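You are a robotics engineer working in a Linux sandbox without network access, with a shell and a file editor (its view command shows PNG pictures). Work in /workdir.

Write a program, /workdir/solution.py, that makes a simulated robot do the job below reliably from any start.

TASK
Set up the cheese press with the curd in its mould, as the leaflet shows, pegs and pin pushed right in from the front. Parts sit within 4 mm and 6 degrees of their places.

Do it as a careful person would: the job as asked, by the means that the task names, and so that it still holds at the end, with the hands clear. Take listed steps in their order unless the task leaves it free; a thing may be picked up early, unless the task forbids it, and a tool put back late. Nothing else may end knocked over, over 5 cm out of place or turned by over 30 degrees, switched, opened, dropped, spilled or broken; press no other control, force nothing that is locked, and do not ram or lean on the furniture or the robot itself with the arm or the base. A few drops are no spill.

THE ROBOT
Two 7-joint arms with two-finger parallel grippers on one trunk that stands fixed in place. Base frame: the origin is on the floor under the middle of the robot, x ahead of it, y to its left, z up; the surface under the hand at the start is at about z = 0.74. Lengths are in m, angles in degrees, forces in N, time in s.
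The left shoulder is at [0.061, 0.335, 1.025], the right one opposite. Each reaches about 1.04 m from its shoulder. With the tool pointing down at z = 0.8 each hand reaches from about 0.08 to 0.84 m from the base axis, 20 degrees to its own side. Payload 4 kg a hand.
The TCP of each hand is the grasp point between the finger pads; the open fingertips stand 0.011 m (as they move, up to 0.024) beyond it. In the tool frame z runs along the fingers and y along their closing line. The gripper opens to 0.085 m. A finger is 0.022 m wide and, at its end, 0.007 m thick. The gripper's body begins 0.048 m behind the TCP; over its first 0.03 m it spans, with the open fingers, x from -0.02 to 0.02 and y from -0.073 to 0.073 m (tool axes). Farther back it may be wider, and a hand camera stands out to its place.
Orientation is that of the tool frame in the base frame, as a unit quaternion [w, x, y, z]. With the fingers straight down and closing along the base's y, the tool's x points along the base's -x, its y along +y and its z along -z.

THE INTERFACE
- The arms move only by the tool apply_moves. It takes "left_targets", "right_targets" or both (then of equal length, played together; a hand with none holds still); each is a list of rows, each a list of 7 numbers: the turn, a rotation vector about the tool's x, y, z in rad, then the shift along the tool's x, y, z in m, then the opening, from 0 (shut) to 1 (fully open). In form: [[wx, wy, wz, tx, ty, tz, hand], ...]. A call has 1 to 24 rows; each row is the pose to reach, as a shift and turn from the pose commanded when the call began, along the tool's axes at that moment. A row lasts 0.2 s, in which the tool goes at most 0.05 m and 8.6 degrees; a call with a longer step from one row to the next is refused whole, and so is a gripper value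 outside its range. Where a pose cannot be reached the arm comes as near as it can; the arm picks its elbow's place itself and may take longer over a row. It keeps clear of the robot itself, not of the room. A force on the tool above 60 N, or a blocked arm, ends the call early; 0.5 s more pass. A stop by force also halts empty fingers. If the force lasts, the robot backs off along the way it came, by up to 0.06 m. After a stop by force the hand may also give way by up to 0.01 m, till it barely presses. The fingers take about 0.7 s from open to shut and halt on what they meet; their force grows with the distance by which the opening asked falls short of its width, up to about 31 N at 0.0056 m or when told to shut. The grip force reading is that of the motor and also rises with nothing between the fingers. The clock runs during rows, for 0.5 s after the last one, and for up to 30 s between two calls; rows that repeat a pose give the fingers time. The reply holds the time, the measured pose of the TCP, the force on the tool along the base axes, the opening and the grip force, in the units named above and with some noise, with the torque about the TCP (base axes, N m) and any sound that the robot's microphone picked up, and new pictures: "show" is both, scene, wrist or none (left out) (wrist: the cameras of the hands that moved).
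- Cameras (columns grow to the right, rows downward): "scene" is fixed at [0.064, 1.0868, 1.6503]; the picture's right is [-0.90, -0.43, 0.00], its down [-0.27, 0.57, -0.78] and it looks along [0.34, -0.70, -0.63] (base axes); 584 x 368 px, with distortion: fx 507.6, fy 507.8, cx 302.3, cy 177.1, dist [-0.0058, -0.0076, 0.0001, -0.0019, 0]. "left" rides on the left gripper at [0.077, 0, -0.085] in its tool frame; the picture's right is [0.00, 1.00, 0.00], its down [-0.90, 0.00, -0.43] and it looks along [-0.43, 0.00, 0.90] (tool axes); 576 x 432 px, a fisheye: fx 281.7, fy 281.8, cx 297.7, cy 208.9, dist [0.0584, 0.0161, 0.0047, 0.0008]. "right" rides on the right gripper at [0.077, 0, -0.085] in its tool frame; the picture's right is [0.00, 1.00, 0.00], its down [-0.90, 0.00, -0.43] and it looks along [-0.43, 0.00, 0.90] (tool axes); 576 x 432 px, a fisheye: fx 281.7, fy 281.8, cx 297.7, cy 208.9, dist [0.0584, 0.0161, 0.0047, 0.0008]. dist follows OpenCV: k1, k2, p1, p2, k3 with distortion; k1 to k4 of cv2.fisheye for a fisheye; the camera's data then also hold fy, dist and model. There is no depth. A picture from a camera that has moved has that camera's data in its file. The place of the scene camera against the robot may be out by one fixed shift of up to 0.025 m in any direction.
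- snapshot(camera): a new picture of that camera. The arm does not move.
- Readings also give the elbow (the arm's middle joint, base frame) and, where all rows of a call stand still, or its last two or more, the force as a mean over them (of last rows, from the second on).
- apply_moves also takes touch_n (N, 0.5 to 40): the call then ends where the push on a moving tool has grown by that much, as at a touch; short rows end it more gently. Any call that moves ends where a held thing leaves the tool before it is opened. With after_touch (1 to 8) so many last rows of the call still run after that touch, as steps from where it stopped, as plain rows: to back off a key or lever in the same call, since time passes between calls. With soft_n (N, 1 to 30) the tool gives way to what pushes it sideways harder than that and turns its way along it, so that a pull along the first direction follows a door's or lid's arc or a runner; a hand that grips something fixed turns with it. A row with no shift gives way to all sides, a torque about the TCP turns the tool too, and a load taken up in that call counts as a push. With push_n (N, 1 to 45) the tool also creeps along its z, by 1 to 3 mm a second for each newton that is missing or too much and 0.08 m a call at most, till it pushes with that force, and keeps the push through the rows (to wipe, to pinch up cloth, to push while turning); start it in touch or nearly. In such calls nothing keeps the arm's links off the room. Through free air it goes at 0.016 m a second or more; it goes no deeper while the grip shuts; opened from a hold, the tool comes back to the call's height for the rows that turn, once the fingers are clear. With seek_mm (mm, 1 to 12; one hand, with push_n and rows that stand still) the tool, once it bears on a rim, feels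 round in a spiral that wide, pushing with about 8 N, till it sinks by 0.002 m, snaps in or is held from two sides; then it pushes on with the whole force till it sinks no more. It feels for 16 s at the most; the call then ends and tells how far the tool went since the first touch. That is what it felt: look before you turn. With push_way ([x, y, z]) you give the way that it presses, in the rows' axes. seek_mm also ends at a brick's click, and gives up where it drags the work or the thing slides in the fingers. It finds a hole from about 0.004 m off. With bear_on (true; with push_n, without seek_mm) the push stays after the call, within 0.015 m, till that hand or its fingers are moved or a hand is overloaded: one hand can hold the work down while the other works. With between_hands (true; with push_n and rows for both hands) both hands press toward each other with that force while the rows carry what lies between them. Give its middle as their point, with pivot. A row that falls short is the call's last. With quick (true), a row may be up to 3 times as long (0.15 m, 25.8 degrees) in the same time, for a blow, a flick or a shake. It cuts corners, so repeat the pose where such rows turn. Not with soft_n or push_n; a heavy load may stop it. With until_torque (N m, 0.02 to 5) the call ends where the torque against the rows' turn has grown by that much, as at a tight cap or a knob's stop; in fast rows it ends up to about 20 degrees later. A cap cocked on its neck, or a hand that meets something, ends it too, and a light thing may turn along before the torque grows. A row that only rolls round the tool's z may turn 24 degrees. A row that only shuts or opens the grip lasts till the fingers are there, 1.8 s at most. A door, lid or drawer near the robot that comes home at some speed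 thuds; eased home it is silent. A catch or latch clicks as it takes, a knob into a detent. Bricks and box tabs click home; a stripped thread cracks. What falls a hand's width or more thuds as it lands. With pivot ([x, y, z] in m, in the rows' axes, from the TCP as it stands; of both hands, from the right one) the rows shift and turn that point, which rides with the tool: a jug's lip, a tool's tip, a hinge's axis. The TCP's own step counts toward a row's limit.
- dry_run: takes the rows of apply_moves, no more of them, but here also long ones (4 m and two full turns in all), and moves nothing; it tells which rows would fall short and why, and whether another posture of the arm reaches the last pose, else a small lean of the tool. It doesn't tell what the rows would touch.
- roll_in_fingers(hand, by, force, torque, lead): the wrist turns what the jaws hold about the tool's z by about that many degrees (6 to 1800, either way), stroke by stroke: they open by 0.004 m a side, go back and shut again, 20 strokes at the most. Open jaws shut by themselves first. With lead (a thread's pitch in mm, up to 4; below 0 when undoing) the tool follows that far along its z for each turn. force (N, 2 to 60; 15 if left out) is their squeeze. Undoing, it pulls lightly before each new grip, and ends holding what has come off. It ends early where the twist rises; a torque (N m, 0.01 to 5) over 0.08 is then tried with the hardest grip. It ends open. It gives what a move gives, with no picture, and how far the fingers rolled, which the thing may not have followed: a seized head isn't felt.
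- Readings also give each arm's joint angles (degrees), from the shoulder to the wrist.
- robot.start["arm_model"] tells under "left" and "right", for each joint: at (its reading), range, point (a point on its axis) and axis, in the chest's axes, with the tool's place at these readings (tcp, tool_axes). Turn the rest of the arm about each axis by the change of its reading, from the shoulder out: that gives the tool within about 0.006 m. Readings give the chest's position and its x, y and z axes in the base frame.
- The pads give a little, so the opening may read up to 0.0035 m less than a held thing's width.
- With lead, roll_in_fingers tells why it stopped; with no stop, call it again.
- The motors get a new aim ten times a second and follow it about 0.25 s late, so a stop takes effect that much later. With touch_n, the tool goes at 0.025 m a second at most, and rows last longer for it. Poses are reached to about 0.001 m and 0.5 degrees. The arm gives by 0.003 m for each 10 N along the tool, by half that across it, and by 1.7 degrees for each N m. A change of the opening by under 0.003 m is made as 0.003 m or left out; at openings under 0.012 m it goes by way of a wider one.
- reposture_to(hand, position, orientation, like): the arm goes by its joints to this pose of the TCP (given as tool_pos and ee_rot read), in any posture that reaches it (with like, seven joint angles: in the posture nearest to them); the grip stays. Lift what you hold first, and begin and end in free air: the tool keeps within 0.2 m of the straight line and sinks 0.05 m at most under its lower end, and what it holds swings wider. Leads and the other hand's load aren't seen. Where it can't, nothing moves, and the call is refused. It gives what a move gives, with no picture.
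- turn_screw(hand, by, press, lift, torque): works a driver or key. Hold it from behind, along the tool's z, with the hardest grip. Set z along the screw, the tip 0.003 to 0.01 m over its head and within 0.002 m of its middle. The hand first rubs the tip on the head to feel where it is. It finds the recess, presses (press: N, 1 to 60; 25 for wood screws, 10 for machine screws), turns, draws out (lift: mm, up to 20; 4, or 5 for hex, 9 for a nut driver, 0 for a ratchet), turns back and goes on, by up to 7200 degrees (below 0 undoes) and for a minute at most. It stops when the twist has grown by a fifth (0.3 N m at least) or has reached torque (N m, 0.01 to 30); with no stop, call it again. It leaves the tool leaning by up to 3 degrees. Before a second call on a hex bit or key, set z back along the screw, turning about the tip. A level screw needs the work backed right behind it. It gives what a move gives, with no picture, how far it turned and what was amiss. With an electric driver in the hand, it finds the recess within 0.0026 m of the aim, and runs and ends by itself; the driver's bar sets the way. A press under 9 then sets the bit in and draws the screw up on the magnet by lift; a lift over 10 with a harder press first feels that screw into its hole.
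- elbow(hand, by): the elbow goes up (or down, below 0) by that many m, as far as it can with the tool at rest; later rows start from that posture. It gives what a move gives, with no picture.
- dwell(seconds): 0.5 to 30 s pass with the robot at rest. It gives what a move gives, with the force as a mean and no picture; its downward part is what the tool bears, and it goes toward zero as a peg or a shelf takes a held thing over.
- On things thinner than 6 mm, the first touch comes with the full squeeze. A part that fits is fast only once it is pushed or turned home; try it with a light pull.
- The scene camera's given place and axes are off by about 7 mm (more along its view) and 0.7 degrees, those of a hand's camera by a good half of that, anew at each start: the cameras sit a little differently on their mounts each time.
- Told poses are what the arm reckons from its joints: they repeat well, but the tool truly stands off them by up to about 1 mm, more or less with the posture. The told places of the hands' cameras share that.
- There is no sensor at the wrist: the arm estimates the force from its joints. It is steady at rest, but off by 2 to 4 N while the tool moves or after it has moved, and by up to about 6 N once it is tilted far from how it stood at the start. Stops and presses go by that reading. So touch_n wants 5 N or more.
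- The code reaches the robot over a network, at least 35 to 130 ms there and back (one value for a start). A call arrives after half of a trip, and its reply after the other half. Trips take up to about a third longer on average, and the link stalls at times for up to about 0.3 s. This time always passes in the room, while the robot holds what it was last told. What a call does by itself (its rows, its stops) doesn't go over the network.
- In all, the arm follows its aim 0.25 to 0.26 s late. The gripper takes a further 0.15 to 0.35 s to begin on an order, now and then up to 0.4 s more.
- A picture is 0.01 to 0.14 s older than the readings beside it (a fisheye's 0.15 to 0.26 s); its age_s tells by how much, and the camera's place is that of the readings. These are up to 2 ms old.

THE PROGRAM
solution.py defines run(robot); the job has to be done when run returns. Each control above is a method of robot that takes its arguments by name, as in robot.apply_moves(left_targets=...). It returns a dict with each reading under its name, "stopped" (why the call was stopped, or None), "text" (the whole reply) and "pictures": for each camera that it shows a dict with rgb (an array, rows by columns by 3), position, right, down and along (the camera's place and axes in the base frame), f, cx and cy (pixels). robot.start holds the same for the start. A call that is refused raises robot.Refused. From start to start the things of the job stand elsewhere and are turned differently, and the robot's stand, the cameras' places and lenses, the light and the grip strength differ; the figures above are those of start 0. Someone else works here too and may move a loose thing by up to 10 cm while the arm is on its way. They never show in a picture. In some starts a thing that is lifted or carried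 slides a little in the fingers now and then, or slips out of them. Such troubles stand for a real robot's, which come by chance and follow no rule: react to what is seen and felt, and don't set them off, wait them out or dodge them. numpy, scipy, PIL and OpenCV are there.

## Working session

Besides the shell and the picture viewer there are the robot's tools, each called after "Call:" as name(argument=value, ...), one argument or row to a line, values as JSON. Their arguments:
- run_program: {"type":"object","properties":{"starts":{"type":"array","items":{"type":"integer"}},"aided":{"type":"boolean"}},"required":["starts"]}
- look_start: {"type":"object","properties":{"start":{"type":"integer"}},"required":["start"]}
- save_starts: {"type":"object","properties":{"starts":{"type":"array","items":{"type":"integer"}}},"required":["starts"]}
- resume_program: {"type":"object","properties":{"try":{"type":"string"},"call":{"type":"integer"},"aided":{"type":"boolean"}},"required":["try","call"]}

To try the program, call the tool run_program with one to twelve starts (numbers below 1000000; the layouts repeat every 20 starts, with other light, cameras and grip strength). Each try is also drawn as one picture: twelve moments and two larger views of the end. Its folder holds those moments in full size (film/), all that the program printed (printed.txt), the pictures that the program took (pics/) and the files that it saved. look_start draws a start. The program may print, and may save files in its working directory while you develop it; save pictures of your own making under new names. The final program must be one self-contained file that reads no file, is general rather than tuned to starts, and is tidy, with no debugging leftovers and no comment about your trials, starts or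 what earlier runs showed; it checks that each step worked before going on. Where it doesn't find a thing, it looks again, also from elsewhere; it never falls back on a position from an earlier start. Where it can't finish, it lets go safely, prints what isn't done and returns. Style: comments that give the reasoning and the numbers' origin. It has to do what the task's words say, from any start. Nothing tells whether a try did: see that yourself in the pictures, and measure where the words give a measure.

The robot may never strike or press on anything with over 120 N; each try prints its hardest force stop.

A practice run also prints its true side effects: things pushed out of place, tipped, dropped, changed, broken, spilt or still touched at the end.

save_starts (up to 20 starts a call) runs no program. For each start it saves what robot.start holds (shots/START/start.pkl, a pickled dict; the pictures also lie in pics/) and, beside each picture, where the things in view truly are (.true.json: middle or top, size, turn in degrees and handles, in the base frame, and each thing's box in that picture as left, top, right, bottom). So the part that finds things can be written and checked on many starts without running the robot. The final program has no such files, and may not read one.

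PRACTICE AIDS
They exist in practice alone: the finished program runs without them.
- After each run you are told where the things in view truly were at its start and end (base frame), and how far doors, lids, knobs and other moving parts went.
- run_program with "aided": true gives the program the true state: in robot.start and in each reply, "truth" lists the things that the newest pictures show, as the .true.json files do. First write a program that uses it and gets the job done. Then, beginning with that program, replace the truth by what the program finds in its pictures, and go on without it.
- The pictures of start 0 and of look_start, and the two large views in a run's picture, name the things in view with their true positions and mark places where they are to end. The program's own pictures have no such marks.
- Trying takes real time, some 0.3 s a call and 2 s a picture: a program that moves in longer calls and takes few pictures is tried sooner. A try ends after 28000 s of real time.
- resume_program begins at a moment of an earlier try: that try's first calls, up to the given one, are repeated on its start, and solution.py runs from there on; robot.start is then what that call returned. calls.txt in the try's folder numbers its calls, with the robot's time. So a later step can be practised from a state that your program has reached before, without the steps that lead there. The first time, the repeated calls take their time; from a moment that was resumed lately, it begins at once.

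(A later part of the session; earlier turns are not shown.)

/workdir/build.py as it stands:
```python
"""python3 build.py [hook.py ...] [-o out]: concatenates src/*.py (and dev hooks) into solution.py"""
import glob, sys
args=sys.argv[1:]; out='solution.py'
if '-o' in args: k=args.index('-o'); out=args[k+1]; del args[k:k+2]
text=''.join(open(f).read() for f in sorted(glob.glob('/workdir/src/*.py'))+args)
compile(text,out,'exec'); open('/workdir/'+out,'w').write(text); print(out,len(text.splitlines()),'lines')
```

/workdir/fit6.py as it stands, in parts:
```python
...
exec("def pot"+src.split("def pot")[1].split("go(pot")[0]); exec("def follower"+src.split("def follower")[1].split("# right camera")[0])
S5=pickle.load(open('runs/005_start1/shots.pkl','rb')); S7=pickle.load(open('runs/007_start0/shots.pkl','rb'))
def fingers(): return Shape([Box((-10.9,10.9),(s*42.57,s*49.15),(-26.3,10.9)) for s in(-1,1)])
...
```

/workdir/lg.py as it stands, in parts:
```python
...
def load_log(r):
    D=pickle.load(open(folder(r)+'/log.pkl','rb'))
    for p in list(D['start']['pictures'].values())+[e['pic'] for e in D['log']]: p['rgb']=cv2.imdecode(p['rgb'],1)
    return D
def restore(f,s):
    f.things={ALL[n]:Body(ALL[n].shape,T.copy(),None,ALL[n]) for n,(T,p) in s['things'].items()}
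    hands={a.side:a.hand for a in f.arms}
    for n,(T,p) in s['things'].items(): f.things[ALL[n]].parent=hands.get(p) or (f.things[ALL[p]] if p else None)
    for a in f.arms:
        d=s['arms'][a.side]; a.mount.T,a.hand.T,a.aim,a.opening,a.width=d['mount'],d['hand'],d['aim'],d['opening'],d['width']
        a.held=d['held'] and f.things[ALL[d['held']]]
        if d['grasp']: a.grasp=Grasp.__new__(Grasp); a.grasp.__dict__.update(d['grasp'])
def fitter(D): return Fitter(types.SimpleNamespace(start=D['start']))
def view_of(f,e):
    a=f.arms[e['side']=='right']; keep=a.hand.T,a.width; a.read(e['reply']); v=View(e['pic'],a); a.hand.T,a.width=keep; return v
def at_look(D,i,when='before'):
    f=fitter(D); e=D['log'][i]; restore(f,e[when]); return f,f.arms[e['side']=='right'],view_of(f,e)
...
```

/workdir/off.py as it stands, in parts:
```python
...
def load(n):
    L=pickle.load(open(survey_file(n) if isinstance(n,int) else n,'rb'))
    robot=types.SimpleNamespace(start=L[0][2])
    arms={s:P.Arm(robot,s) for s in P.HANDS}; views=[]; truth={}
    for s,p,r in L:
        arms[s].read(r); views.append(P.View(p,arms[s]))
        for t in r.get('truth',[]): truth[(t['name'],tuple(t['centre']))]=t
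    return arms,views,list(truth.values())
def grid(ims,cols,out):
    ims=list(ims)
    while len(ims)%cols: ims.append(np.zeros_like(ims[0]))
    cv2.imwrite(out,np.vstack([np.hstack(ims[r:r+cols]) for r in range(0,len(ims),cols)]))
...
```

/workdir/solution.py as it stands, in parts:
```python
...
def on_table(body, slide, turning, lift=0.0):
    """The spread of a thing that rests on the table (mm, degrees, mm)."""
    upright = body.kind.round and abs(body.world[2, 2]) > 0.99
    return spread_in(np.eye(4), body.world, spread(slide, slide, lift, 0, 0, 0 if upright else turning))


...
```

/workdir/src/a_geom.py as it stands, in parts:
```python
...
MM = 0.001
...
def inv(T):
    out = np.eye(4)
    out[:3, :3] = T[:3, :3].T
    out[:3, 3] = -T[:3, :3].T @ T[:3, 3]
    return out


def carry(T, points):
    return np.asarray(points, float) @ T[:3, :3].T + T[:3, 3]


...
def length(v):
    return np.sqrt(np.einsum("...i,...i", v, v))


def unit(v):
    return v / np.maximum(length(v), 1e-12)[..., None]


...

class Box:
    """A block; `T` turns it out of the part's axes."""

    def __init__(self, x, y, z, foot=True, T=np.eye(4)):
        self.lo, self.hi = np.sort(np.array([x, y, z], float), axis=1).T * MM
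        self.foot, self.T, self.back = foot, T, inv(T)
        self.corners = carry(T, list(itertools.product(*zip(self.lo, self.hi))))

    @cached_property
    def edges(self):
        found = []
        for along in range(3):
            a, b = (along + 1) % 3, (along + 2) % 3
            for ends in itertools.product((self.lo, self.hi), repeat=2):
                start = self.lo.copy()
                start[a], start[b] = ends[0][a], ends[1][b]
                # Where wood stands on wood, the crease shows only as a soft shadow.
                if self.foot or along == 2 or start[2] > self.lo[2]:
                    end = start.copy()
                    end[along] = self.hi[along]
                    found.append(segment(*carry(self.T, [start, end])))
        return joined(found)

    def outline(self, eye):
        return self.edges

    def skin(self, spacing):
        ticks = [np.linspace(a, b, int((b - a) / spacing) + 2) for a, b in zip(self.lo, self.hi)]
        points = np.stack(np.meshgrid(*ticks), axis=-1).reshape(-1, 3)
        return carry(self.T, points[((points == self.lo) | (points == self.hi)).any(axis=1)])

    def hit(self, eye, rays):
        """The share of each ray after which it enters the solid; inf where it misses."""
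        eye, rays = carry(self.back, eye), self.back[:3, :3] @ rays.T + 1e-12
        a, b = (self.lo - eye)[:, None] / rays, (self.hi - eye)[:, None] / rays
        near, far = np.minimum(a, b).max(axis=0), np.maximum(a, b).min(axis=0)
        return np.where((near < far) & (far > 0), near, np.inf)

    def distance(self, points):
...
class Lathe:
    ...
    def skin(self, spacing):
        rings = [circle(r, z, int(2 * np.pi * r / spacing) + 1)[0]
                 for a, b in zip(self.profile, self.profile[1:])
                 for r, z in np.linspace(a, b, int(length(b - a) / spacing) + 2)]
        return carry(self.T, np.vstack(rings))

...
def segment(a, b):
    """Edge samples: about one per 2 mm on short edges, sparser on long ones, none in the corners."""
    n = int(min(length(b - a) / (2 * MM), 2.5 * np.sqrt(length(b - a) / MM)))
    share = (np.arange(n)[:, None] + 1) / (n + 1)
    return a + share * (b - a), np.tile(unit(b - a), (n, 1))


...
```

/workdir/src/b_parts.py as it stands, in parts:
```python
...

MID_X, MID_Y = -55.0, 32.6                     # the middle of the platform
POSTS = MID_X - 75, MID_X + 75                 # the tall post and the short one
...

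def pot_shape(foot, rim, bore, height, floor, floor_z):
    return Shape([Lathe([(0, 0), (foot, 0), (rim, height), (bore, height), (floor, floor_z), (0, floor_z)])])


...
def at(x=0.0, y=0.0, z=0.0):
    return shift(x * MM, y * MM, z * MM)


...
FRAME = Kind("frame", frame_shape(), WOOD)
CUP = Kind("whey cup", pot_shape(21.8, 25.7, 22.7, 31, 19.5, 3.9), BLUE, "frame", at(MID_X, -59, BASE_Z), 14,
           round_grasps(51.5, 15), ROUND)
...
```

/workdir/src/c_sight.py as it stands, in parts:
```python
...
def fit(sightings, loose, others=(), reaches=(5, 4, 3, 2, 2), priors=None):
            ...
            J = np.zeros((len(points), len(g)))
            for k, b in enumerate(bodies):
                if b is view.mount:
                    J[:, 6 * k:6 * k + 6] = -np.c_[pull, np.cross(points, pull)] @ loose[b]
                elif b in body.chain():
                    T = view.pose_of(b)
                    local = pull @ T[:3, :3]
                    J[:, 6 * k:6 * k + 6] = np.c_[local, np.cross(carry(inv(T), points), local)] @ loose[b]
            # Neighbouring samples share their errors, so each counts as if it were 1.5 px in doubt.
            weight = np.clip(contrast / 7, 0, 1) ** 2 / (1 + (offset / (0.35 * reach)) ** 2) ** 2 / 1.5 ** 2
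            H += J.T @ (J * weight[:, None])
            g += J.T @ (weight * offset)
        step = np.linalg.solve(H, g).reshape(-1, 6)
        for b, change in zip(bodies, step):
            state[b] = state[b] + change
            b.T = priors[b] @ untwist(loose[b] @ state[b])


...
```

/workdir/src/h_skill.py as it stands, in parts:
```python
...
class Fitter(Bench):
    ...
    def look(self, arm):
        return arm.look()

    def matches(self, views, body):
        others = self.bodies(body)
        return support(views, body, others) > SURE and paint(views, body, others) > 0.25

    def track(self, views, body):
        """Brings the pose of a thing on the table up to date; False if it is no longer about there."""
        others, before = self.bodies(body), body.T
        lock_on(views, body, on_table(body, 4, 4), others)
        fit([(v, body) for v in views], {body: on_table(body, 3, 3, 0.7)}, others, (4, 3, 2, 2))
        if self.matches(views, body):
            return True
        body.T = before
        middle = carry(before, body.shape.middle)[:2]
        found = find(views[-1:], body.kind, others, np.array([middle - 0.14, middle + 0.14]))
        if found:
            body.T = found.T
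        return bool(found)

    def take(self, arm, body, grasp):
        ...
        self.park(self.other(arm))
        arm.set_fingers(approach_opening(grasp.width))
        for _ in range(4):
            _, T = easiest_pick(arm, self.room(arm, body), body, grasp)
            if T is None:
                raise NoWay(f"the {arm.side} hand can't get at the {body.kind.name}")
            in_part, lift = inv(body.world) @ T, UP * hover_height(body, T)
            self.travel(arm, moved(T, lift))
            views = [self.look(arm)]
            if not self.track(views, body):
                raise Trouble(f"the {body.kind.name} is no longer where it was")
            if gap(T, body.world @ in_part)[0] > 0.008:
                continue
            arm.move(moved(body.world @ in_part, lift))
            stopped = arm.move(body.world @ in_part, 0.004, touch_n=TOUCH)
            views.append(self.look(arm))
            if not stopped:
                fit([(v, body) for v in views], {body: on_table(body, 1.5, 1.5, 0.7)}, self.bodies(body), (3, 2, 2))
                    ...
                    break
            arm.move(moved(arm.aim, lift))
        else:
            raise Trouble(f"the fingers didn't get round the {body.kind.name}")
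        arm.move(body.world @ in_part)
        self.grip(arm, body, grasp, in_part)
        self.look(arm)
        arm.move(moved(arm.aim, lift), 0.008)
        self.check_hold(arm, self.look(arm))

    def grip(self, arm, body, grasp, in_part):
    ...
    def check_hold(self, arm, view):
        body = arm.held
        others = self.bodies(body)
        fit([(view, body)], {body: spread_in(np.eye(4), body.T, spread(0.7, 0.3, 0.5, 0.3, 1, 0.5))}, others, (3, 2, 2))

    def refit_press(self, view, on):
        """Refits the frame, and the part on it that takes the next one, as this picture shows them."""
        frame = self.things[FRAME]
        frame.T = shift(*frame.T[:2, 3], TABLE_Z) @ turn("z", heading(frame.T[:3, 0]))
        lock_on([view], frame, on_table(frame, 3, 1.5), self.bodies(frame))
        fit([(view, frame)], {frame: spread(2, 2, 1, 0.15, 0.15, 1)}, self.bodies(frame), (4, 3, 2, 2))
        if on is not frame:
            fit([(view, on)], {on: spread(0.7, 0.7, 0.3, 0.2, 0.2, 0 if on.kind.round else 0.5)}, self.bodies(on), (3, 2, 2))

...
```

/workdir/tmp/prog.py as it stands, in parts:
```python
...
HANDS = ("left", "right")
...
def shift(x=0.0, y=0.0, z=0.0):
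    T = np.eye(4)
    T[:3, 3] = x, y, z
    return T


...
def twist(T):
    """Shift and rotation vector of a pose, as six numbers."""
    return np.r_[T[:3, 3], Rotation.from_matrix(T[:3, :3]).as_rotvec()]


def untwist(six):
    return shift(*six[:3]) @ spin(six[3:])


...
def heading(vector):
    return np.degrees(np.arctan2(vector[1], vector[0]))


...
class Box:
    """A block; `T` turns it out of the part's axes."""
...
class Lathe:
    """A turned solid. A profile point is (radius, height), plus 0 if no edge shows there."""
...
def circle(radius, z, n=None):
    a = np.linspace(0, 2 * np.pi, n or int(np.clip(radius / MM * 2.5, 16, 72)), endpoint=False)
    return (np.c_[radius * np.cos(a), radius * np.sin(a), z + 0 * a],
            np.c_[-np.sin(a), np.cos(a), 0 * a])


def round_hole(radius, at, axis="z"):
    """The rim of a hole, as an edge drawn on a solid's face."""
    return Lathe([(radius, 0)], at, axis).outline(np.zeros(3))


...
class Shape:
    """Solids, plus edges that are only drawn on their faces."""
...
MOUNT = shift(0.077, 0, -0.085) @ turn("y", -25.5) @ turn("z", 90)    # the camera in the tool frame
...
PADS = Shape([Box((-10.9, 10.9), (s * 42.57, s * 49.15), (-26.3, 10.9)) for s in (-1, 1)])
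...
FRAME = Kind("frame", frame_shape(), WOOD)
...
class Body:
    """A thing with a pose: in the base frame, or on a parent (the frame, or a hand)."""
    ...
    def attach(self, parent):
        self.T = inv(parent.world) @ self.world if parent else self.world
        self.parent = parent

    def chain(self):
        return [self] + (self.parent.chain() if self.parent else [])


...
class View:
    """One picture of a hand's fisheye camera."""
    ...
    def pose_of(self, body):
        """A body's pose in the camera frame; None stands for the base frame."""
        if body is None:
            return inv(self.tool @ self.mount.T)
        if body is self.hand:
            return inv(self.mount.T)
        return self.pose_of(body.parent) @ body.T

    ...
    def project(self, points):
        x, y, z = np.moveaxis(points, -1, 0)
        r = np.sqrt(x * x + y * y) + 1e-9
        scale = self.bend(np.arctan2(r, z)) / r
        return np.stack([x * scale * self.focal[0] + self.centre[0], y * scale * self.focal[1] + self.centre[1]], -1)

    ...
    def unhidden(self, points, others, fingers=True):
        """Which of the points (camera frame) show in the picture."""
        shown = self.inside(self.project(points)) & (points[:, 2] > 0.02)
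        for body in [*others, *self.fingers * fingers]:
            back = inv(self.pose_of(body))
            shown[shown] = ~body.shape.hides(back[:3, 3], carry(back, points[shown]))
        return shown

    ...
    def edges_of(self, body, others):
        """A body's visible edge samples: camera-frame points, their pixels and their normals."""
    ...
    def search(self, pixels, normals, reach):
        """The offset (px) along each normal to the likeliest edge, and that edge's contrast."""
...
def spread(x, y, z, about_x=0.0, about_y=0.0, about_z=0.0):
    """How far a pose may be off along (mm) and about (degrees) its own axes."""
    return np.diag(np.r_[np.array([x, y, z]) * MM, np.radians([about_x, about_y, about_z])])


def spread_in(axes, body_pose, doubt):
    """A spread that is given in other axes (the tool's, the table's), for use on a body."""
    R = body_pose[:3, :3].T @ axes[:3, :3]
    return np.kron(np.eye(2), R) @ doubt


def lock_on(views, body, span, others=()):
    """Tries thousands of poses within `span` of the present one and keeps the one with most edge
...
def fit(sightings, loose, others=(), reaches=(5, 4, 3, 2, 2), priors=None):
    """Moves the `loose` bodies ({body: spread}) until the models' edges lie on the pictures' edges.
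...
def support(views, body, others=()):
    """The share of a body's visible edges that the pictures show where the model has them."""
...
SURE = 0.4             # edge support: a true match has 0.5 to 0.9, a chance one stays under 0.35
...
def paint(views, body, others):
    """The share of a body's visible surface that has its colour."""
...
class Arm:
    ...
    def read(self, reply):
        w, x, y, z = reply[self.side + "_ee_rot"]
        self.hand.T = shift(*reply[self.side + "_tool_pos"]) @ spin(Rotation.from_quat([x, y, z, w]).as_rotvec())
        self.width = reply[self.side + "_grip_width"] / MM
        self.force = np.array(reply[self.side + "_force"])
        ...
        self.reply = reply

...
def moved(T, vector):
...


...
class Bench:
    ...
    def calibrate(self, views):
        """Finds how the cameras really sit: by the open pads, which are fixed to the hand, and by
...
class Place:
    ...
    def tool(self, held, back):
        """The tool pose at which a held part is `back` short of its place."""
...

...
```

```bash
cd /workdir && python3 - <<'EOF'
def sub(path, old, new, count=1):
    s=open(path).read(); assert old in s, (path, old); open(path,'w').write(s.replace(old,new,count))
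s=open('src/a_geom.py').read()
i=s.index('class Box:'); j=s.index('    def skin(self, spacing):',i)
s=s[:i]+'''class Box:
    """A block with edges rounded by `bevel`; `T` turns it out of the part's axes."""

    def __init__(self, x, y, z, foot=True, bevel=0.0, T=np.eye(4)):
        self.lo, self.hi = np.sort(np.array([x, y, z], float), axis=1).T * MM
        self.foot, self.bevel, self.T, self.back = foot, bevel * MM, T, inv(T)
        self.corners = carry(T, list(itertools.product(*zip(self.lo, self.hi))))

    @cached_property
    def edges(self):
        """Edge samples, their tangents, and the normals of the two faces that meet there."""
        found, axes = [], np.eye(3)
        for along in range(3):
            a, b = (along + 1) % 3, (along + 2) % 3
            for s, t in itertools.product((-1, 1), repeat=2):
                middle = (self.lo + self.hi + (s * axes[a] + t * axes[b]) * (self.hi - self.lo)) / 2
                half = axes[along] * (self.hi - self.lo) / 2
                # Where wood stands on wood, the crease shows only as a soft shadow.
                if self.foot or middle[2] > self.lo[2] + 0.1 * MM:
                    points, tangents = segment(middle - half, middle + half)
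                    found.append((points, tangents, 0 * points + s * axes[a], 0 * points + t * axes[b]))
        return [np.vstack(column) for column in zip(*found)]

    def outline(self, eye):
        points, tangents, one, two = self.edges
        # A rounded edge shows where the line of sight grazes it, or else at its middle.
        a, b = [((carry(self.back, eye) - points) * normal).sum(axis=1, keepdims=True) for normal in (one, two)]
        outward = unit(np.where(a * b < 0, abs(b) * one + abs(a) * two, one + two))
        return carry(self.T, points + self.bevel * (outward - one - two)), tangents @ self.T[:3, :3].T

'''+s[j:]
open('src/a_geom.py','w').write(s)
sub('src/a_geom.py','''        a, b = (self.lo - eye)[:, None] / rays, (self.hi - eye)[:, None] / rays
''','''        inset = 0.3 * self.bevel                       # keeps the corners inside the rounding
        a, b = (self.lo + inset - eye)[:, None] / rays, (self.hi - inset - eye)[:, None] / rays
''')
sub('src/c_sight.py','''            # Neighbouring samples share their errors, so each counts as if it were 1.5 px in doubt.
            weight = np.clip(contrast / 7, 0, 1) ** 2 / (1 + (offset / (0.35 * reach)) ** 2) ** 2 / 1.5 ** 2
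''','''            # Neighbouring samples share their errors, so each counts as if the picture were 1.3 px
            # in doubt and the model 0.5 mm.
            doubt = 1.3 ** 2 + (0.5 * MM * length(pull)) ** 2
            weight = np.clip(contrast / 7, 0, 1) ** 2 / (1 + (offset / (0.35 * reach)) ** 2) ** 2 / doubt
''')
import pickle
S5=pickle.load(open('runs/005_start1/shots.pkl','rb')); print({k:(v if k!='rgb' else 0) for k,v in S5[3].items()})
S7=pickle.load(open('runs/007_start0/shots.pkl','rb')); print({k:(v if k!='rgb' else 0) for k,v in S7[3].items()})
EOF
```

```text
{'position': array([0.5344, 0.1609, 1.1272]), 'right': array([ 1.    ,  0.0043, -0.0018]), 'down': array([ 0.0046, -0.9038,  0.428 ]), 'along': array([ 2.000e-04, -4.280e-01, -9.038e-01]), 'f': 281.7, 'cx': 297.7, 'cy': 208.9, 'fy': 281.8, 'dist': array([0.0584, 0.0161, 0.0047, 0.0008]), 'model': 'fisheye', 'age_s': 0.235, 'rgb': 0, 'tag': 'frame', 'tool': (array([0.5343, 0.0842, 1.0437]), array([[-0.00282484,  0.999992  , -0.00283284],
       [ 0.999992  ,  0.00283284,  0.00282484],
       [ 0.00283284, -0.00282484, -0.999992  ]]))}
{'position': array([0.4743, 0.1278, 1.1289]), 'right': array([ 1.e+00,  2.e-04, -6.e-04]), 'down': array([ 5.000e-04, -9.029e-01,  4.300e-01]), 'along': array([-4.000e-04, -4.300e-01, -9.029e-01]), 'f': 281.7, 'cx': 297.7, 'cy': 208.9, 'fy': 281.8, 'dist': array([0.0584, 0.0161, 0.0047, 0.0008]), 'model': 'fisheye', 'age_s': 0.16, 'rgb': 0, 'tag': 'frame', 'hand': 'left', 'read': {'stopped': None, 'text': 'time_s: 19.4\nleft_tool_pos: [0.4745, 0.0512, 1.0456]\nleft_ee_rot: [0.001, 0.707, 0.707, 0.001]\nleft_force: [-0.6, 2.2, 1.1]\nleft_mean force: [-0.58, 2.22, 1.11]\nleft_torque: [-0.32, -0.18, -0.06]\nleft_grip_width: 0.0852\nleft_grasp_force: 0.1\nleft_joint angles: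 [51.7, 27.9, 30.4, 72.6, -13.8, 82.9, -112.6]\nleft_elbow: [0.1888, 0.1769, 1.395]\nright_tool_pos: [0.3499, -0.5498, 1.1195]\nright_ee_rot: [0.001, 0.342, 0.94, -0.001]\nright_force: [0.6, 0.0, -1.8]\nright_mean force: [0.46, 0.02, -1.76]\nright_torque: [-0.04, 0.06, 0.01]\nright_grip_width: 0.0852\nright_grasp_force: 0.0\nright_joint angles: [-52.0, 7.4, -17.3, 85.4, 2.3, 87.3, 174.8]\nright_elbow: [0.088, -0.3751, 1.442]\nchest position: [-0.0001, 0.0002, 1.0249]\nchest axes: [[1.0, 0.0, 0.0], [0.0, 1.0, 0.0], [0.0, 0.0, 1.0]]', 'time_s': 19.4, 'left_tool_pos': [0.4745, 0.0512, 1.0456], 'left_ee_rot': [0.001, 0.707, 0.707, 0.001], 'left_force': [-0.6, 2.2, 1.1], 'left_mean force': [-0.58, 2.22, 1.11], 'left_torque': [-0.32, -0.18, -0.06], 'left_grip_width': 0.0852, 'left_grasp_force': 0.1, 'left_joint angles': [51.7, 27.9, 30.4, 72.6, -13.8, 82.9, -112.6], 'left_elbow': [0.1888, 0.1769, 1.395], 'right_tool_pos': [0.3499, -0.5498, 1.1195], 'right_ee_rot': [0.001, 0.342, 0.94, -0.001], 'right_force': [0.6, 0.0, -1.8], 'right_mean force': [0.46, 0.02, -1.76], 'right_torque': [-0.04, 0.06, 0.01], 'right_grip_width': 0.0852, 'right_grasp_force': 0.0, 'right_joint angles': [-52.0, 7.4, -17.3, 85.4, 2.3, 87.3, 174.8], 'right_elbow': [0.088, -0.3751, 1.442], 'chest position': [-0.0001, 0.0002, 1.0249], 'chest axes': [[1.0, 0.0, 0.0], [0.0, 1.0, 0.0], [0.0, 0.0, 1.0]], 'truth': [{'name': 'cheese press frame', 'centre': [0.475, 0.019, 0.858], 'size': [0.33, 0.195, 0.236], 'yaw': -89.0, 'tilt': 0, 'foot_top_z': [0.74, 0.976]}, {'name': 'whey cup', 'centre': [0.323, 0.235, 0.755], 'size': [0.052, 0.052, 0.031], 'yaw': 8.0, 'tilt': 0, 'foot_top_z': [0.74, 0.771]}, {'name': 'drip pan', 'centre': [0.35, 0.38, 0.748], 'size': [0.098, 0.127, 0.016], 'yaw': -86.0, 'tilt': 0, 'foot_top_z':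 [0.74, 0.756]}, {'name': 'cheese mould', 'centre': [0.621, 0.49, 0.765], 'size': [0.076, 0.076, 0.05], 'yaw': -99.0, 'tilt': 0, 'foot_top_z': [0.74, 0.79]}, {'name': 'mould liner', 'centre': [0.58, 0.265, 0.769], 'size': [0.068, 0.068, 0.058], 'yaw': 130.0, 'tilt': 0, 'foot_top_z': [0.74, 0.798]}, {'name': 'curd round', 'centre': [0.461, 0.533, 0.757], 'size': [0.054, 0.054, 0.034], 'yaw': -132.0, 'tilt': 0, 'foot_top_z': [0.74, 0.774]}, {'name': 'mould follower', 'centre': [0.557, -0.198, 0.757], 'size': [0.056, 0.056, 0.034], 'yaw': -173.0, 'tilt': 0, 'foot_top_z': [0.74, 0.774]}, {'name': 'guide bar', 'centre': [0.361, -0.341, 0.748], 'size': [0.194, 0.034, 0.016], 'yaw': 98.0, 'tilt': 0, 'foot_top_z': [0.74, 0.756]}, {'name': 'locking peg', 'centre': [0.424, -0.178, 0.747], 'size': [0.014, 0.014, 0.056], 'yaw': -97.0, 'tilt': 90, 'foot_top_z': [0.74, 0.754]}, {'name': 'locking peg', 'centre': [0.456, -0.222, 0.747], 'size': [0.014, 0.014, 0.056], 'yaw': -68.0, 'tilt': 90, 'foot_top_z': [0.74, 0.754]}, {'name': 'plunger', 'centre': [0.577, -0.267, 0.781], 'size': [0.03, 0.03, 0.082], 'yaw': -113.0, 'tilt': 180, 'foot_top_z': [0.74, 0.822]}, {'name': 'press lever', 'centre': [0.32, -0.039, 0.772], 'size': [0.305, 0.03, 0.064], 'yaw': -96.0, 'tilt': 0, 'foot_top_z': [0.74, 0.804]}, {'name': 'pivot pin', 'centre': [0.51, -0.332, 0.747], 'size': [0.014, 0.014, 0.059], 'yaw': -120.0, 'tilt': 90, 'foot_top_z': [0.74, 0.754]}, {'name': 'large press weight', 'centre': [0.595, -0.353, 0.748], 'size': [0.048, 0.048, 0.016], 'yaw': 118.0, 'tilt': 0, 'foot_top_z': [0.74, 0.756]}, {'name': 'small press weight', 'centre': [0.658, -0.125, 0.747], 'size': [0.034, 0.034, 0.014], 'yaw': -50.0, 'tilt': 0, 'foot_top_z': [0.74, 0.754]}, {'name': 'curd saucer', 'centre': [0.47, 0.305, 0.744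], 'size': [0.086, 0.086, 0.009], 'yaw': -90.0, 'tilt': 0, 'foot_top_z': [0.74, 0.749]}], 'pictures': {}}}
```

```bash
cd /workdir && cat > bundle.py <<'EOF'
"""Fits a shape's dimensions, together with poses and camera mounts, to many views."""
from lg import *
def old_views(run):
    S=pickle.load(open(f'runs/{run}/shots.pkl','rb')); arms={s:types.SimpleNamespace(hand=Body(),mount=Body(T=MOUNT),width=85) for s in HANDS}; out=[]
    for i,q in enumerate(S):
        a=arms[q.get('hand') or ('left' if i<27 else 'right')]; a.hand.T=shift(*q['tool'][0]) if 'tool' in q else shift(*q['read'][q['hand']+'_tool_pos'])
        out.append(View(q,a))
    for a in arms.values():
        own=[v for v in out if v.hand is a.hand][:6]; pads=Body(PADS,parent=a.hand)
        lock_on(own,pads,spread_in(MOUNT,np.eye(4),spread(13,13,20))); a.mount.T,pads.T=inv(pads.T)@MOUNT,np.eye(4)
        fit([(v,pads) for v in own],{a.mount:spread(4,4,6,.5,.5,.5)},priors={a.mount:MOUNT})
    return out
def bundle(make,prm,sig,sightings,loose,reaches=(4,3,3,2,2,2),tool_doubt=0.4,mount_priors=True,verbose=True):
    """sightings: (view, body, others); bodies whose shape is not PADS get make(**prm). loose: {body: spread}"""
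    names=[k for k in prm if sig.get(k,sig['*'])>0]; p0=dict(prm); prm=dict(prm)
    views=list({id(v):v for v,_,_ in sightings}.values()); tools={id(v):v.tool.copy() for v in views}
    bodies=list(loose); isM=lambda b: any(b is v.mount for v in views)
    pri={b:(MOUNT if isM(b) else b.T) for b in bodies}
    n=len(names); x=np.zeros(n+6*len(bodies)+3*len(views))
    for k,b in enumerate(bodies): x[n+6*k:n+6*k+6]=np.linalg.lstsq(loose[b],twist(inv(pri[b])@b.T),rcond=1e-6)[0]
    for reach in reaches:
        shape=make(**prm); dshapes=[make(**{**prm,k:prm[k]+1e-4}) for k in names]
        for v,b,o in sightings:
            if b.shape is not PADS: b.shape=shape
        H,g=np.eye(len(x)),-x.copy(); res=[]
        for v,b,others in sightings:
            T=v.pose_of(b); eye=inv(T)[:3,3]; P0,tan=b.shape.outline(eye); pts=carry(T,P0); tan=tan@T[:3,:3].T
            keep=length(np.cross(unit(pts),tan))>0.3
            keep[keep]=v.unhidden(pts[keep],[b]+[o for o in others if o is not b],fingers=b.shape is not PADS)
            if keep.sum()<3: continue
            pts,tan=pts[keep],tan[keep]; pix=v.project(pts); al=unit(v.project(pts+1e-4*tan)-pix); nr=np.c_[-al[:,1],al[:,0]]
            off,con=v.search(pix,nr,reach)
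            pull=np.stack([((v.project(pts+1e-5*e)-pix)*nr).sum(1)/1e-5 for e in np.eye(3)],1)
            J=np.zeros((len(pts),len(x)))
            if b.shape is not PADS:
                for k,(nm,ds) in enumerate(zip(names,dshapes)):
                    P1=ds.outline(eye)[0]
                    if len(P1)==len(P0): J[:,k]=(((P1-P0)[keep]@T[:3,:3].T)*pull).sum(1)/1e-4*sig.get(nm,sig['*'])
            for k,bb in enumerate(bodies):
                if bb is v.mount: J[:,n+6*k:n+6*k+6]=-np.c_[pull,np.cross(pts,pull)]@loose[bb]
                elif bb in b.chain():
                    Tb=v.pose_of(bb); loc=pull@Tb[:3,:3]; J[:,n+6*k:n+6*k+6]=np.c_[loc,np.cross(carry(inv(Tb),pts),loc)]@loose[bb]
            if v.hand not in b.chain():
                k=n+6*len(bodies)+3*[id(u) for u in views].index(id(v)); J[:,k:k+3]=-(pull@v.pose_of(None)[:3,:3])*tool_doubt*MM
            w=np.clip(con/7,0,1)**2/(1+(off/(0.35*reach))**2)**2/(1.0+(0.15*MM*length(pull))**2)
            H+=J.T@(J*w[:,None]); g+=J.T@(w*off); res.append((np.sum(w*off**2),w.sum()))
        x=x+np.linalg.solve(H,g)
        for k,nm in enumerate(names): prm[nm]=p0[nm]+x[k]*sig.get(nm,sig['*'])
        for k,b in enumerate(bodies): b.T=pri[b]@untwist(loose[b]@x[n+6*k:n+6*k+6])
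        for k,v in enumerate(views): v.tool=moved(tools[id(v)],x[n+6*len(bodies)+3*k:][:3]*tool_doubt*MM)
    sd=np.sqrt(np.diag(np.linalg.inv(H)))
    if verbose: print(' '.join(f"{k}={prm[k]:.2f}({sd[i]*sig.get(k,sig['*']):.2f})" for i,k in enumerate(names)),'rms',np.sqrt(np.sum(res,0)[0]/np.sum(res,0)[1]).round(3),
                      'tool off',np.abs(x[n+6*len(bodies):]).mean().round(2)*tool_doubt)
    return prm
def frame(bx,by,bz,bb,mx,my,px,py,pz,pb,ro,ri,rz,ry,du,qx,qy,sz,qb,tx,ty,tb,t1,t2,ch,tw,ci,co,cz,cl,c0,c1,di,do,cb,hr,hz,hz2):
    S=[Box((-bx,bx),(-by,by),(0,bz),True,bb),Box((mx-px,mx+px),(my-py,my+py),(bz,pz),False,pb),Lathe([(ro,bz,0),(ro,rz),(ri,rz),(ri,bz,0)],(mx,ry,0))]; M=[]
    for s,top,holes in ((-1,t1,(hz,hz2)),(1,t2,(hz,))):
        x=mx+s*du
        S+=[Box((x-qx,x+qx),(my-qy,my+qy),(bz,sz),False,qb),Box((x-tx,x+tx),(my-ty,my+ty),(sz,top-ch),False,tb),Box((x-tw,x+tw),(my-tw,my+tw),(top-0.5,top),False),
            Box((mx+s*ci,mx+s*co),(my-cl,my+cl),(pz,cz),False,cb)]
        for t in (-1,1):
            S.append(Box((mx+s*c0,mx+s*c1),(my+t*di,my+t*do),(pz,cz),False,cb)); M+=[round_hole(hr,(x,my+t*ty,z),'y') for z in holes]
    return Shape(S,M)
FR=dict(bx=165,by=97.5,bz=19.5,bb=2,mx=-55,my=32.6,px=58,py=58,pz=53.5,pb=1.5,ro=28.8,ri=23.4,rz=24.7,ry=-59,du=75,qx=13,qy=16.6,sz=159.5,qb=1.5,tx=7,ty=7,tb=0.3,t1=236,t2=208.5,ch=4,tw=4.1,
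        ci=50.5,co=57,cz=58,cl=30,c0=20.7,c1=44.3,di=50.5,do=57,cb=0.5,hr=3.42,hz=179.7,hz2=222)
EOF
cat > tmp/b1.py <<'EOF'
from bundle import *
S=[]; loose={}
def session(views,T,others=(),pads=3):
    fr=Body(frame(**FR),T,None,FRAME); loose[fr]=spread(3,3,0.3,0.02,0.02,1)
    for m in {id(v.mount):v for v in views}.values():
        loose[m.mount]=spread(4,4,6,.5,.5,.5)
        for v in [v for v in views if v.mount is m.mount][:pads]: S.append((v,Body(PADS,parent=v.hand),[]))
    lock_on(views[:4],fr,spread(3,3,0,0,0,1))
    S.extend((v,fr,others) for v in views); return fr
V5=old_views('005_start1'); V7=old_views('007_start0')
T5=pickle.load(open('tmp/frame2.pkl','rb'))[1]; T7=pickle.load(open('tmp/cal7.pkl','rb'))[0]
f5=session(V5[:16],T5); f7=session(V7[:14],T7)
for n in (2,7,10):
    arms,views,truth=load(n); mounts,bs=pickle.load(open(f'tmp/world{n}.pkl','rb'))
    for s in arms: arms[s].mount.T=mounts[s]
    session(views[2:],dict(bs)['frame'])
D=load_log('011'); f=fitter(D); restore(f,D['log'][12]['after'])
fr=session([view_of(f,e) for e in D['log'][:8]],f.things[FRAME].T)
for i in (8,12,14,20):
    g,_,_=at_look(D,i,'after'); v=view_of(f,D['log'][i]); oth=[b for b in g.bodies() if b.kind is not FRAME]
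    for b in oth: b.attach(None)
    S.append((v,fr,oth))
p=bundle(frame,FR,{'*':1.0,'bx':0.3,'by':0.3,'t1':0.3},S,loose)
pickle.dump(p,open('tmp/framep.pkl','wb'))
for b in loose:
    if b.kind: print(b.T[:3,3],heading(b.T[:3,0]))
EOF
export OMP_NUM_THREADS=1 OPENBLAS_NUM_THREADS=1; time PYTHONPATH=$PYTHONPATH:/workdir python3 tmp/b1.py
```

```text
bx=164.75(0.08) by=97.34(0.06) bz=18.42(0.17) bb=1.57(0.25) mx=-55.06(0.04) my=32.64(0.04) px=57.59(0.06) py=58.01(0.06) pz=52.25(0.16) pb=0.42(0.25) ro=28.75(0.03) ri=23.40(0.03) rz=24.38(0.15) ry=-59.09(0.05) du=74.97(0.03) qx=13.17(0.04) qy=17.00(0.03) sz=159.17(0.14) qb=2.39(0.16) tx=7.04(0.03) ty=7.00(1.00) tb=0.35(0.08) t1=235.59(0.13) t2=208.37(0.13) ch=4.40(0.08) tw=4.10(0.03) ci=50.35(0.06) co=57.09(0.06) cz=57.74(0.14) cl=30.15(0.07) c0=20.51(0.08) c1=44.56(0.08) di=50.38(0.06) do=57.33(0.05) cb=0.76(0.19) hr=3.39(0.04) hz=179.37(0.14) hz2=221.57(0.16) rms 0.261 tool off 0.15200000000000002
[0.5358 0.0162 0.7403] -88.87459496401797
[0.474  0.0182 0.7403] -88.92709992478844
[ 0.5509 -0.0735  0.7404] -90.5622616893247
[0.4368 0.0437 0.7405] -86.92516104132565
[0.602  0.1705 0.7403] 172.34050832006216
[0.474  0.0183 0.7405] -88.95238665045426
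real	0m16.985s
user	0m16.194s
sys	0m0.830s
```

```bash
cd /workdir && python3 - <<'EOF'
def sub(path, old, new, count=1):
    s=open(path).read(); assert old in s, (path, old); open(path,'w').write(s.replace(old,new,count))
s=open('src/b_parts.py').read()
i=s.index('MID_X, MID_Y ='); j=s.index('def pot_shape')
s=s[:i]+'''MID_X, MID_Y = -55.05, 32.65                   # the middle of the platform
POSTS = MID_X - 75, MID_X + 75                 # the tall post and the short one
BASE_Z, PLATFORM_Z, SHOULDER_Z, PEG_Z, PIN_Z = 18.8, 52.6, 159.5, 179.7, 221.9
SPIKE_X = 270.0                                # from the lever's pivot to the spike for the weights


def frame_shape():
    solids = [Box((-164.8, 164.8), (-97.35, 97.35), (0, BASE_Z), True, 1.6),
              Box((MID_X - 57.7, MID_X + 57.7), (MID_Y - 58, MID_Y + 58), (BASE_Z, PLATFORM_Z), False, 0.5),
              Lathe([(28.75, BASE_Z, 0), (28.75, 24.7), (23.4, 24.7), (23.4, BASE_Z, 0)], (MID_X, -59.1, 0))]
    marks, cleat = [], ((PLATFORM_Z, 58.1), False, 0.75)
    for s, x, top, holes in ((-1, POSTS[0], 236, (PEG_Z, PIN_Z)), (1, POSTS[1], 208.7, (PEG_Z,))):
        # A post, its tenon, and the flat of the tenon's chamfered top.
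        for half_x, half_y, z, bevel in ((13.15, 17, (BASE_Z, SHOULDER_Z), 2.4), (7, 7, (SHOULDER_Z, top - 4.4), 0.3),
                                         (4.1, 4.1, (top - 0.5, top), 0)):
            solids.append(Box((x - half_x, x + half_x), (MID_Y - half_y, MID_Y + half_y), z, False, bevel))
        solids.append(Box((MID_X + s * 50.35, MID_X + s * 57.2), (MID_Y - 30.15, MID_Y + 30.15), *cleat))
        for t in (-1, 1):
            solids.append(Box((MID_X + s * 20.5, MID_X + s * 44.55), (MID_Y + t * 50.35, MID_Y + t * 57.2), *cleat))
            marks += [round_hole(3.4, (x, MID_Y + t * 7, z), "y") for z in holes]
    return Shape(solids, marks)


'''+s[j:]
open('src/b_parts.py','w').write(s)
sub('src/b_parts.py','at(MID_X, -59, BASE_Z), 14','at(MID_X, -59.1, 19.8), 14')
sub('src/h_skill.py','''        others = self.bodies(body)
        return support(views, body, others) > SURE and paint(views, body, others) > 0.25''','''        return support(views, body, self.bodies(body)) > SURE''')
EOF
cat > tmp/t9.py <<'EOF'
from lg import *
D=load_log(sys.argv[1]); f=fitter(D); restore(f,D['log'][8]['before']); views=[view_of(f,e) for e in D['log'][:8]]
f.calibrate(views); T0=f.things[FRAME].T; mounts=[a.mount.T for a in f.arms]
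print(T0[:3,3],heading(T0[:3,0]))
for i,e in enumerate(D['log']):
    if e['who'].startswith(('line_up','let_go','insert')):
        g,a,v=at_look(D,i); g.things[FRAME].T=T0.copy()
        for b,m in zip(g.arms,mounts): b.mount.T=m
        fr=g.things[FRAME]; g.refit_press(v,fr)
        c=at(MID_X,MID_Y,60); d=twist(inv(T0@c)@fr.T@c); old=twist(inv(T0@c)@e['after']['things']['frame'][0]@c)
        print(i,e['side'],e['step'],e['who'][:7],(d[:3]*1e3).round(2),np.degrees(d[3:]).round(2),round(support([v],fr,g.bodies(fr)),2),' old',(old[:3]*1e3).round(2),np.degrees(old[3:]).round(2))
EOF
export OMP_NUM_THREADS=1 OPENBLAS_NUM_THREADS=1; PYTHONPATH=$PYTHONPATH:/workdir python3 tmp/t9.py 011
```

```text
[0.474  0.0181 0.7402] -88.95012571534399
12 right whey cup line_up [-0.27  0.14 -0.02] [-0.09 -0.03  0.  ] 0.59  old [-0.44  0.06 -0.23] [-0.05 -0.03  0.05]
13 right whey cup insert< [ 0.04  0.48 -0.09] [-0.05 -0.02  0.01] 0.7  old [-0.44  0.06 -0.23] [-0.05 -0.03  0.05]
14 right whey cup let_go< [ 0.01  0.38 -0.14] [-0.07 -0.    0.01] 0.71  old [-0.16  0.27 -0.39] [-0.04 -0.01  0.06]
19 left drip pan line_up [-0.75 -0.23 -0.1 ] [0.01 0.   0.31] 0.51  old [-0.62 -0.24  0.15] [0.   0.04 0.38]
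20 left drip pan line_up [-0.85 -0.42 -0.23] [0.03 0.   0.47] 0.58  old [-0.76 -0.39 -0.2 ] [0.04 0.05 0.51]
21 left drip pan insert< [-0.8   0.41  0.21] [ 0.02  0.   -0.03] 0.53  old [-0.76 -0.39 -0.2 ] [0.04 0.05 0.51]
22 left drip pan let_go< [-0.55 -1.02 -0.81] [-0.   -0.03  0.84] 0.56  old [-0.4  -0.94 -0.67] [-0.   -0.01  0.9 ]
```

```bash
cd /workdir && cat >> lg.py <<'EOF'
def residuals(v,bodies,others,scale=2,gain=6,reach=3):
    im=(np.clip(cv2.resize(v.rgb[:,:,::-1],None,fx=scale,fy=scale,interpolation=cv2.INTER_CUBIC)/255.,0,1)**0.7*255).astype(np.uint8)
    for b in bodies:
        _,uv,n=v.edges_of(b,others)
        if not len(uv): continue
        off,con=v.search(uv,n,reach)
        for p,d,o,c in zip(uv,n,off,con):
            q=(p+0.5)*scale-0.5; col=(0,255,0) if c>6 else (0,200,255) if c>3 else (255,0,0)
            cv2.circle(im,tuple(np.round(q).astype(int)),1,col,-1)
            if c>3: cv2.line(im,tuple(np.round(q).astype(int)),tuple(np.round(q+d*o*scale*gain).astype(int)),(0,0,255),1)
    return im
EOF
cat > tmp/t10.py <<'EOF'
from lg import *
D=load_log('011'); f=fitter(D); restore(f,D['log'][8]['before']); views=[view_of(f,e) for e in D['log'][:8]]
f.calibrate(views); T0=f.things[FRAME].T; mounts=[a.mount.T for a in f.arms]; ims=[]
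for i in (20,22):
    g,a,v=at_look(D,i); g.things[FRAME].T=T0.copy()
    for b,m in zip(g.arms,mounts): b.mount.T=m
    fr=g.things[FRAME]; fit([(v,fr)],{fr:spread(.7,.7,.5,.03,.03,.05)},g.bodies(fr),(3,2,2))
    c=at(MID_X,MID_Y,60); d=twist(inv(T0@c)@fr.T@c); print((d[:3]*1e3).round(2),np.degrees(d[3:]).round(2),support([v],fr,g.bodies(fr)))
    ims.append(residuals(v,[fr],g.bodies(),2.5)[:800,500:])
grid(ims,2,'tmp/a.png')
EOF
export OMP_NUM_THREADS=1 OPENBLAS_NUM_THREADS=1; PYTHONPATH=$PYTHONPATH:/workdir python3 tmp/t10.py
```

```text
[-0.07 -0.15  0.15] [0. 0. 0.] 0.34385716487721996
[-0.11  0.25  0.26] [-0.    0.    0.01] 0.5018530351271436
```

View /workdir/tmp/a.png

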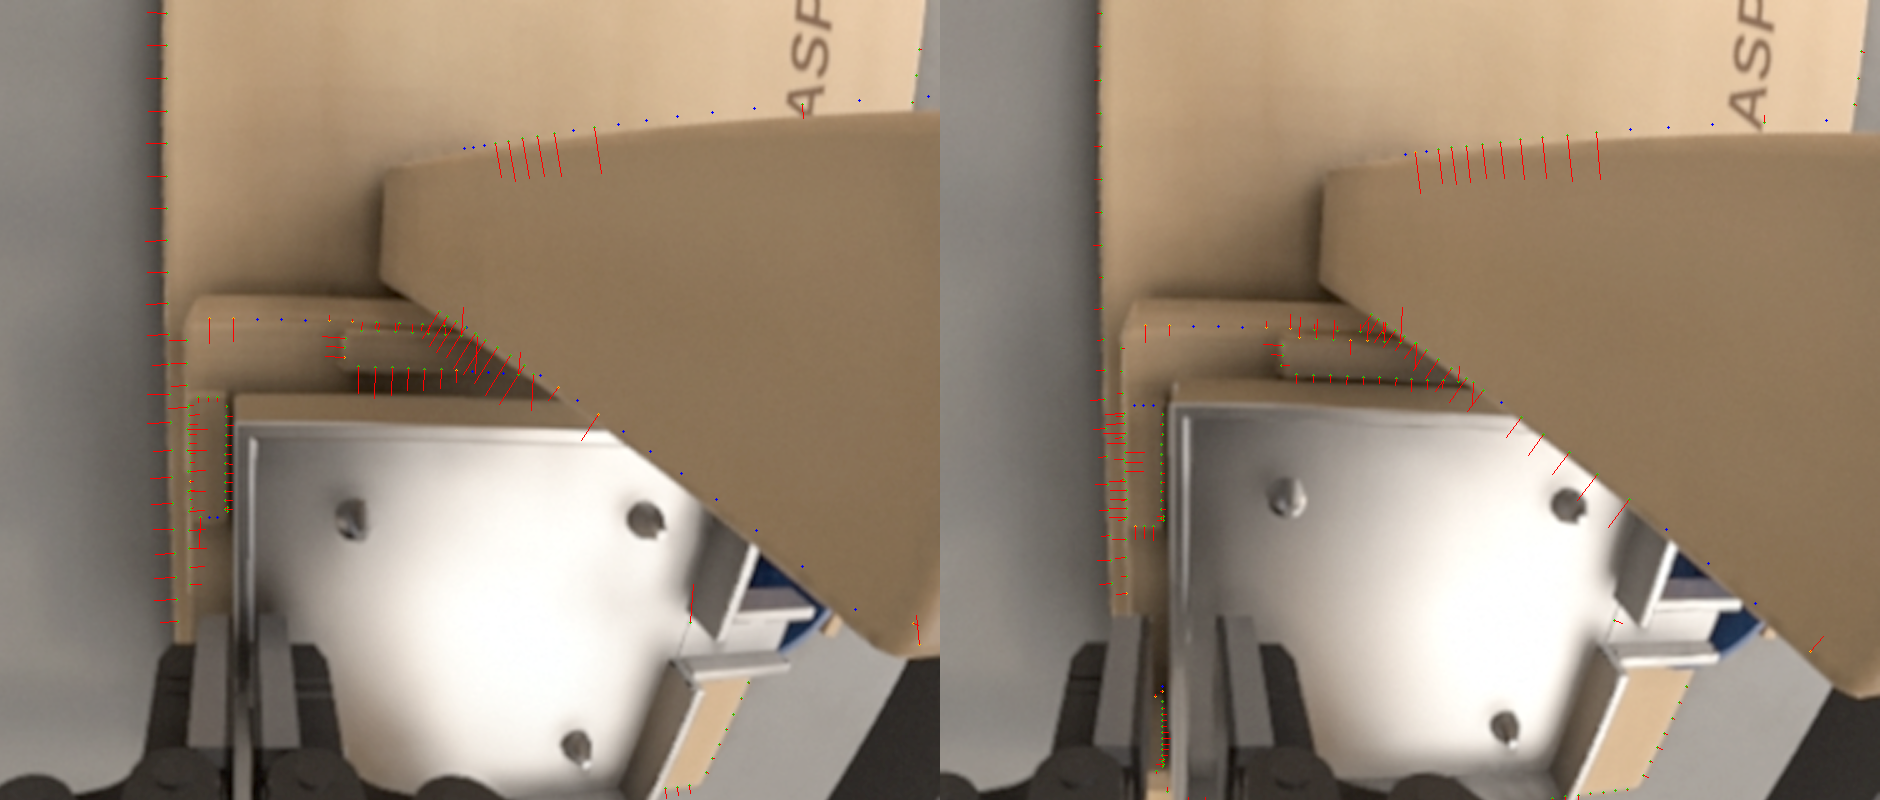

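```bash
cd /workdir && cat > tmp/t9.py <<'EOF'
from lg import *
D=load_log(sys.argv[1]); f=fitter(D); restore(f,D['log'][8]['before']); views=[view_of(f,e) for e in D['log'][:8]]
f.calibrate(views); T0=f.things[FRAME].T; mounts=[a.mount.T for a in f.arms]
print(T0[:3,3],heading(T0[:3,0]))
for i,e in enumerate(D['log']):
    if e['who'].startswith(('line_up','let_go','insert')):
        g,a,v=at_look(D,i); line=f"{i} {e['side']} {e['step']} {e['who'][:7]}"
        for b,m in zip(g.arms,mounts): b.mount.T=m
        fr=g.things[FRAME]
        for lock,reaches in ((0,(7,5,4,3,2,2)),(1,(3,2,2))):
            fr.T=T0.copy()
            if lock: lock_on([v],fr,spread(2,2,1.5),g.bodies(fr))
            fit([(v,fr)],{fr:spread(1,1,.7,.03,.03,.05)},g.bodies(fr),reaches,priors={fr:T0})
            c=at(MID_X,MID_Y,60); d=twist(inv(T0@c)@fr.T@c); line+=f" | {(d[:3]*1e3).round(2)} {np.degrees(d[3:]).round(2)} {support([v],fr,g.bodies(fr)):.2f}"
        print(line)
EOF
export OMP_NUM_THREADS=1 OPENBLAS_NUM_THREADS=1; PYTHONPATH=$PYTHONPATH:/workdir python3 tmp/t9.py 011
```

```text
[0.474  0.0181 0.7402] -88.95012571534399
12 right whey cup line_up | [-0.23  0.14  0.08] [-0.01 -0.   -0.  ] 0.60 | [-0.23  0.15  0.08] [-0.01 -0.   -0.  ] 0.57
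13 right whey cup insert< | [ 0.06  0.46 -0.06] [-0. -0. -0.] 0.69 | [ 0.05  0.46 -0.06] [-0. -0. -0.] 0.69
14 right whey cup let_go< | [ 0.02  0.37 -0.06] [-0.01 -0.   -0.  ] 0.70 | [ 0.02  0.38 -0.06] [-0.01 -0.   -0.  ] 0.70
19 left drip pan line_up | [-0.76  0.3   0.26] [ 0.   -0.    0.01] 0.51 | [-0.81 -0.09  0.01] [ 0.   -0.    0.01] 0.46
20 left drip pan line_up | [-0.74  0.43  0.46] [-0. -0.  0.] 0.54 | [-0.98 -0.22  0.11] [-0.   -0.    0.01] 0.52
21 left drip pan insert< | [-0.58  0.43  0.22] [-0. -0.  0.] 0.52 | [-0.9   0.37  0.35] [ 0. -0.  0.] 0.53
22 left drip pan let_go< | [-0.51  0.35  0.21] [-0.   -0.    0.01] 0.61 | [-1.28 -0.88 -0.42] [ 0.   -0.    0.01] 0.47
```

```bash
cd /workdir && cat >> src/c_sight.py <<'EOF'


def refit(views, body, near, far, others):
    """Fits a body that should lie within the spread `near` of its pose, and returns its support.
    If a pose up to `far` off matches clearly better, the body has moved and gets that one."""
    sightings, start = [(view, body) for view in views], body.T
    fit(sightings, {body: near}, others, (6, 4, 3, 2, 2))
    stayed, score = body.T, support(views, body, others)
    if far is not None and score < 0.7:
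        body.T = start
        lock_on(views, body, far, others)
        fit(sightings, {body: near + far / 5}, others)
        if support(views, body, others) < score + 0.1:
            body.T = stayed
    return support(views, body, others)
EOF
python3 - <<'EOF'
def sub(path, old, new, count=1):
    s=open(path).read(); assert old in s, (path, old); open(path,'w').write(s.replace(old,new,count))
p='src/h_skill.py'
sub(p,'''        lock_on(views, body, on_table(body, 4, 4), others)
        fit([(v, body) for v in views], {body: on_table(body, 3, 3, 0.7)}, others, (4, 3, 2, 2))
        if self.matches(views, body):
            return True''','''        if refit(views, body, on_table(body, 2, 2, 0.7), on_table(body, 8, 10), others) > SURE:
            return True''')
sub(p,'''        lock_on([view], frame, on_table(frame, 3, 1.5), self.bodies(frame))
        fit([(view, frame)], {frame: spread(2, 2, 1, 0.15, 0.15, 1)}, self.bodies(frame), (4, 3, 2, 2))
''','''        refit([view], frame, spread(1, 1, 0.7, 0.03, 0.03, 0.08), spread(6, 6, 0, 0, 0, 3), self.bodies(frame))
''')
sub(p,'''        others = self.bodies(body)
        fit([(view, body)], {body: spread_in(np.eye(4), body.T, spread(0.7, 0.3, 0.5, 0.3, 1, 0.5))}, others, (3, 2, 2))
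''','''        before = body.T
        near, far = [spread_in(np.eye(4), body.T, s) for s in (spread(0.6, 0.2, 0.4, 0.3, 0.7, 0.3),
                                                                 spread(8, 0, 8, 0, 12, 0))]
        score = refit([view], body, near, far, self.bodies(body))
        print("  held", np.round(twist(body.T @ inv(before)) * [1e3, 1e3, 1e3, 57.3, 57.3, 57.3], 1), round(score, 2))
''')
sub(p,'''        self.look(arm)
        if short > 4''','''        self.check_hold(arm, self.look(arm))
        if short > 4''')
EOF
cat > mkresume.py <<'EOF'
"""python3 mkresume.py RUN 'step name' [hook ...] : builds solution.py to go on from that step of a logged run"""
import sys,pickle,glob,zlib,base64,os
run=sorted(glob.glob(f'/workdir/runs/{sys.argv[1]}*'))[0]; D=pickle.load(open(run+'/log.pkl','rb'))
name=next(k for k in D['marks'] if k.startswith(sys.argv[2])); call,state=D['marks'][name]
first=dict(D['start'],pictures={s:dict(p,rgb=0) for s,p in D['start']['pictures'].items()})
open('/workdir/hooks/resume.py','w').write(f"\nRESUME = {base64.b64encode(zlib.compress(pickle.dumps((first,call,name,state)))).decode()!r}\n")
os.system('python3 build.py hooks/log.py hooks/resume.py '+' '.join(sys.argv[3:])); print(os.path.basename(run),'call',call)
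EOF
python3 mkresume.py 011 drip
```

```text
solution.py 1502 lines
011_start0 call 53
```

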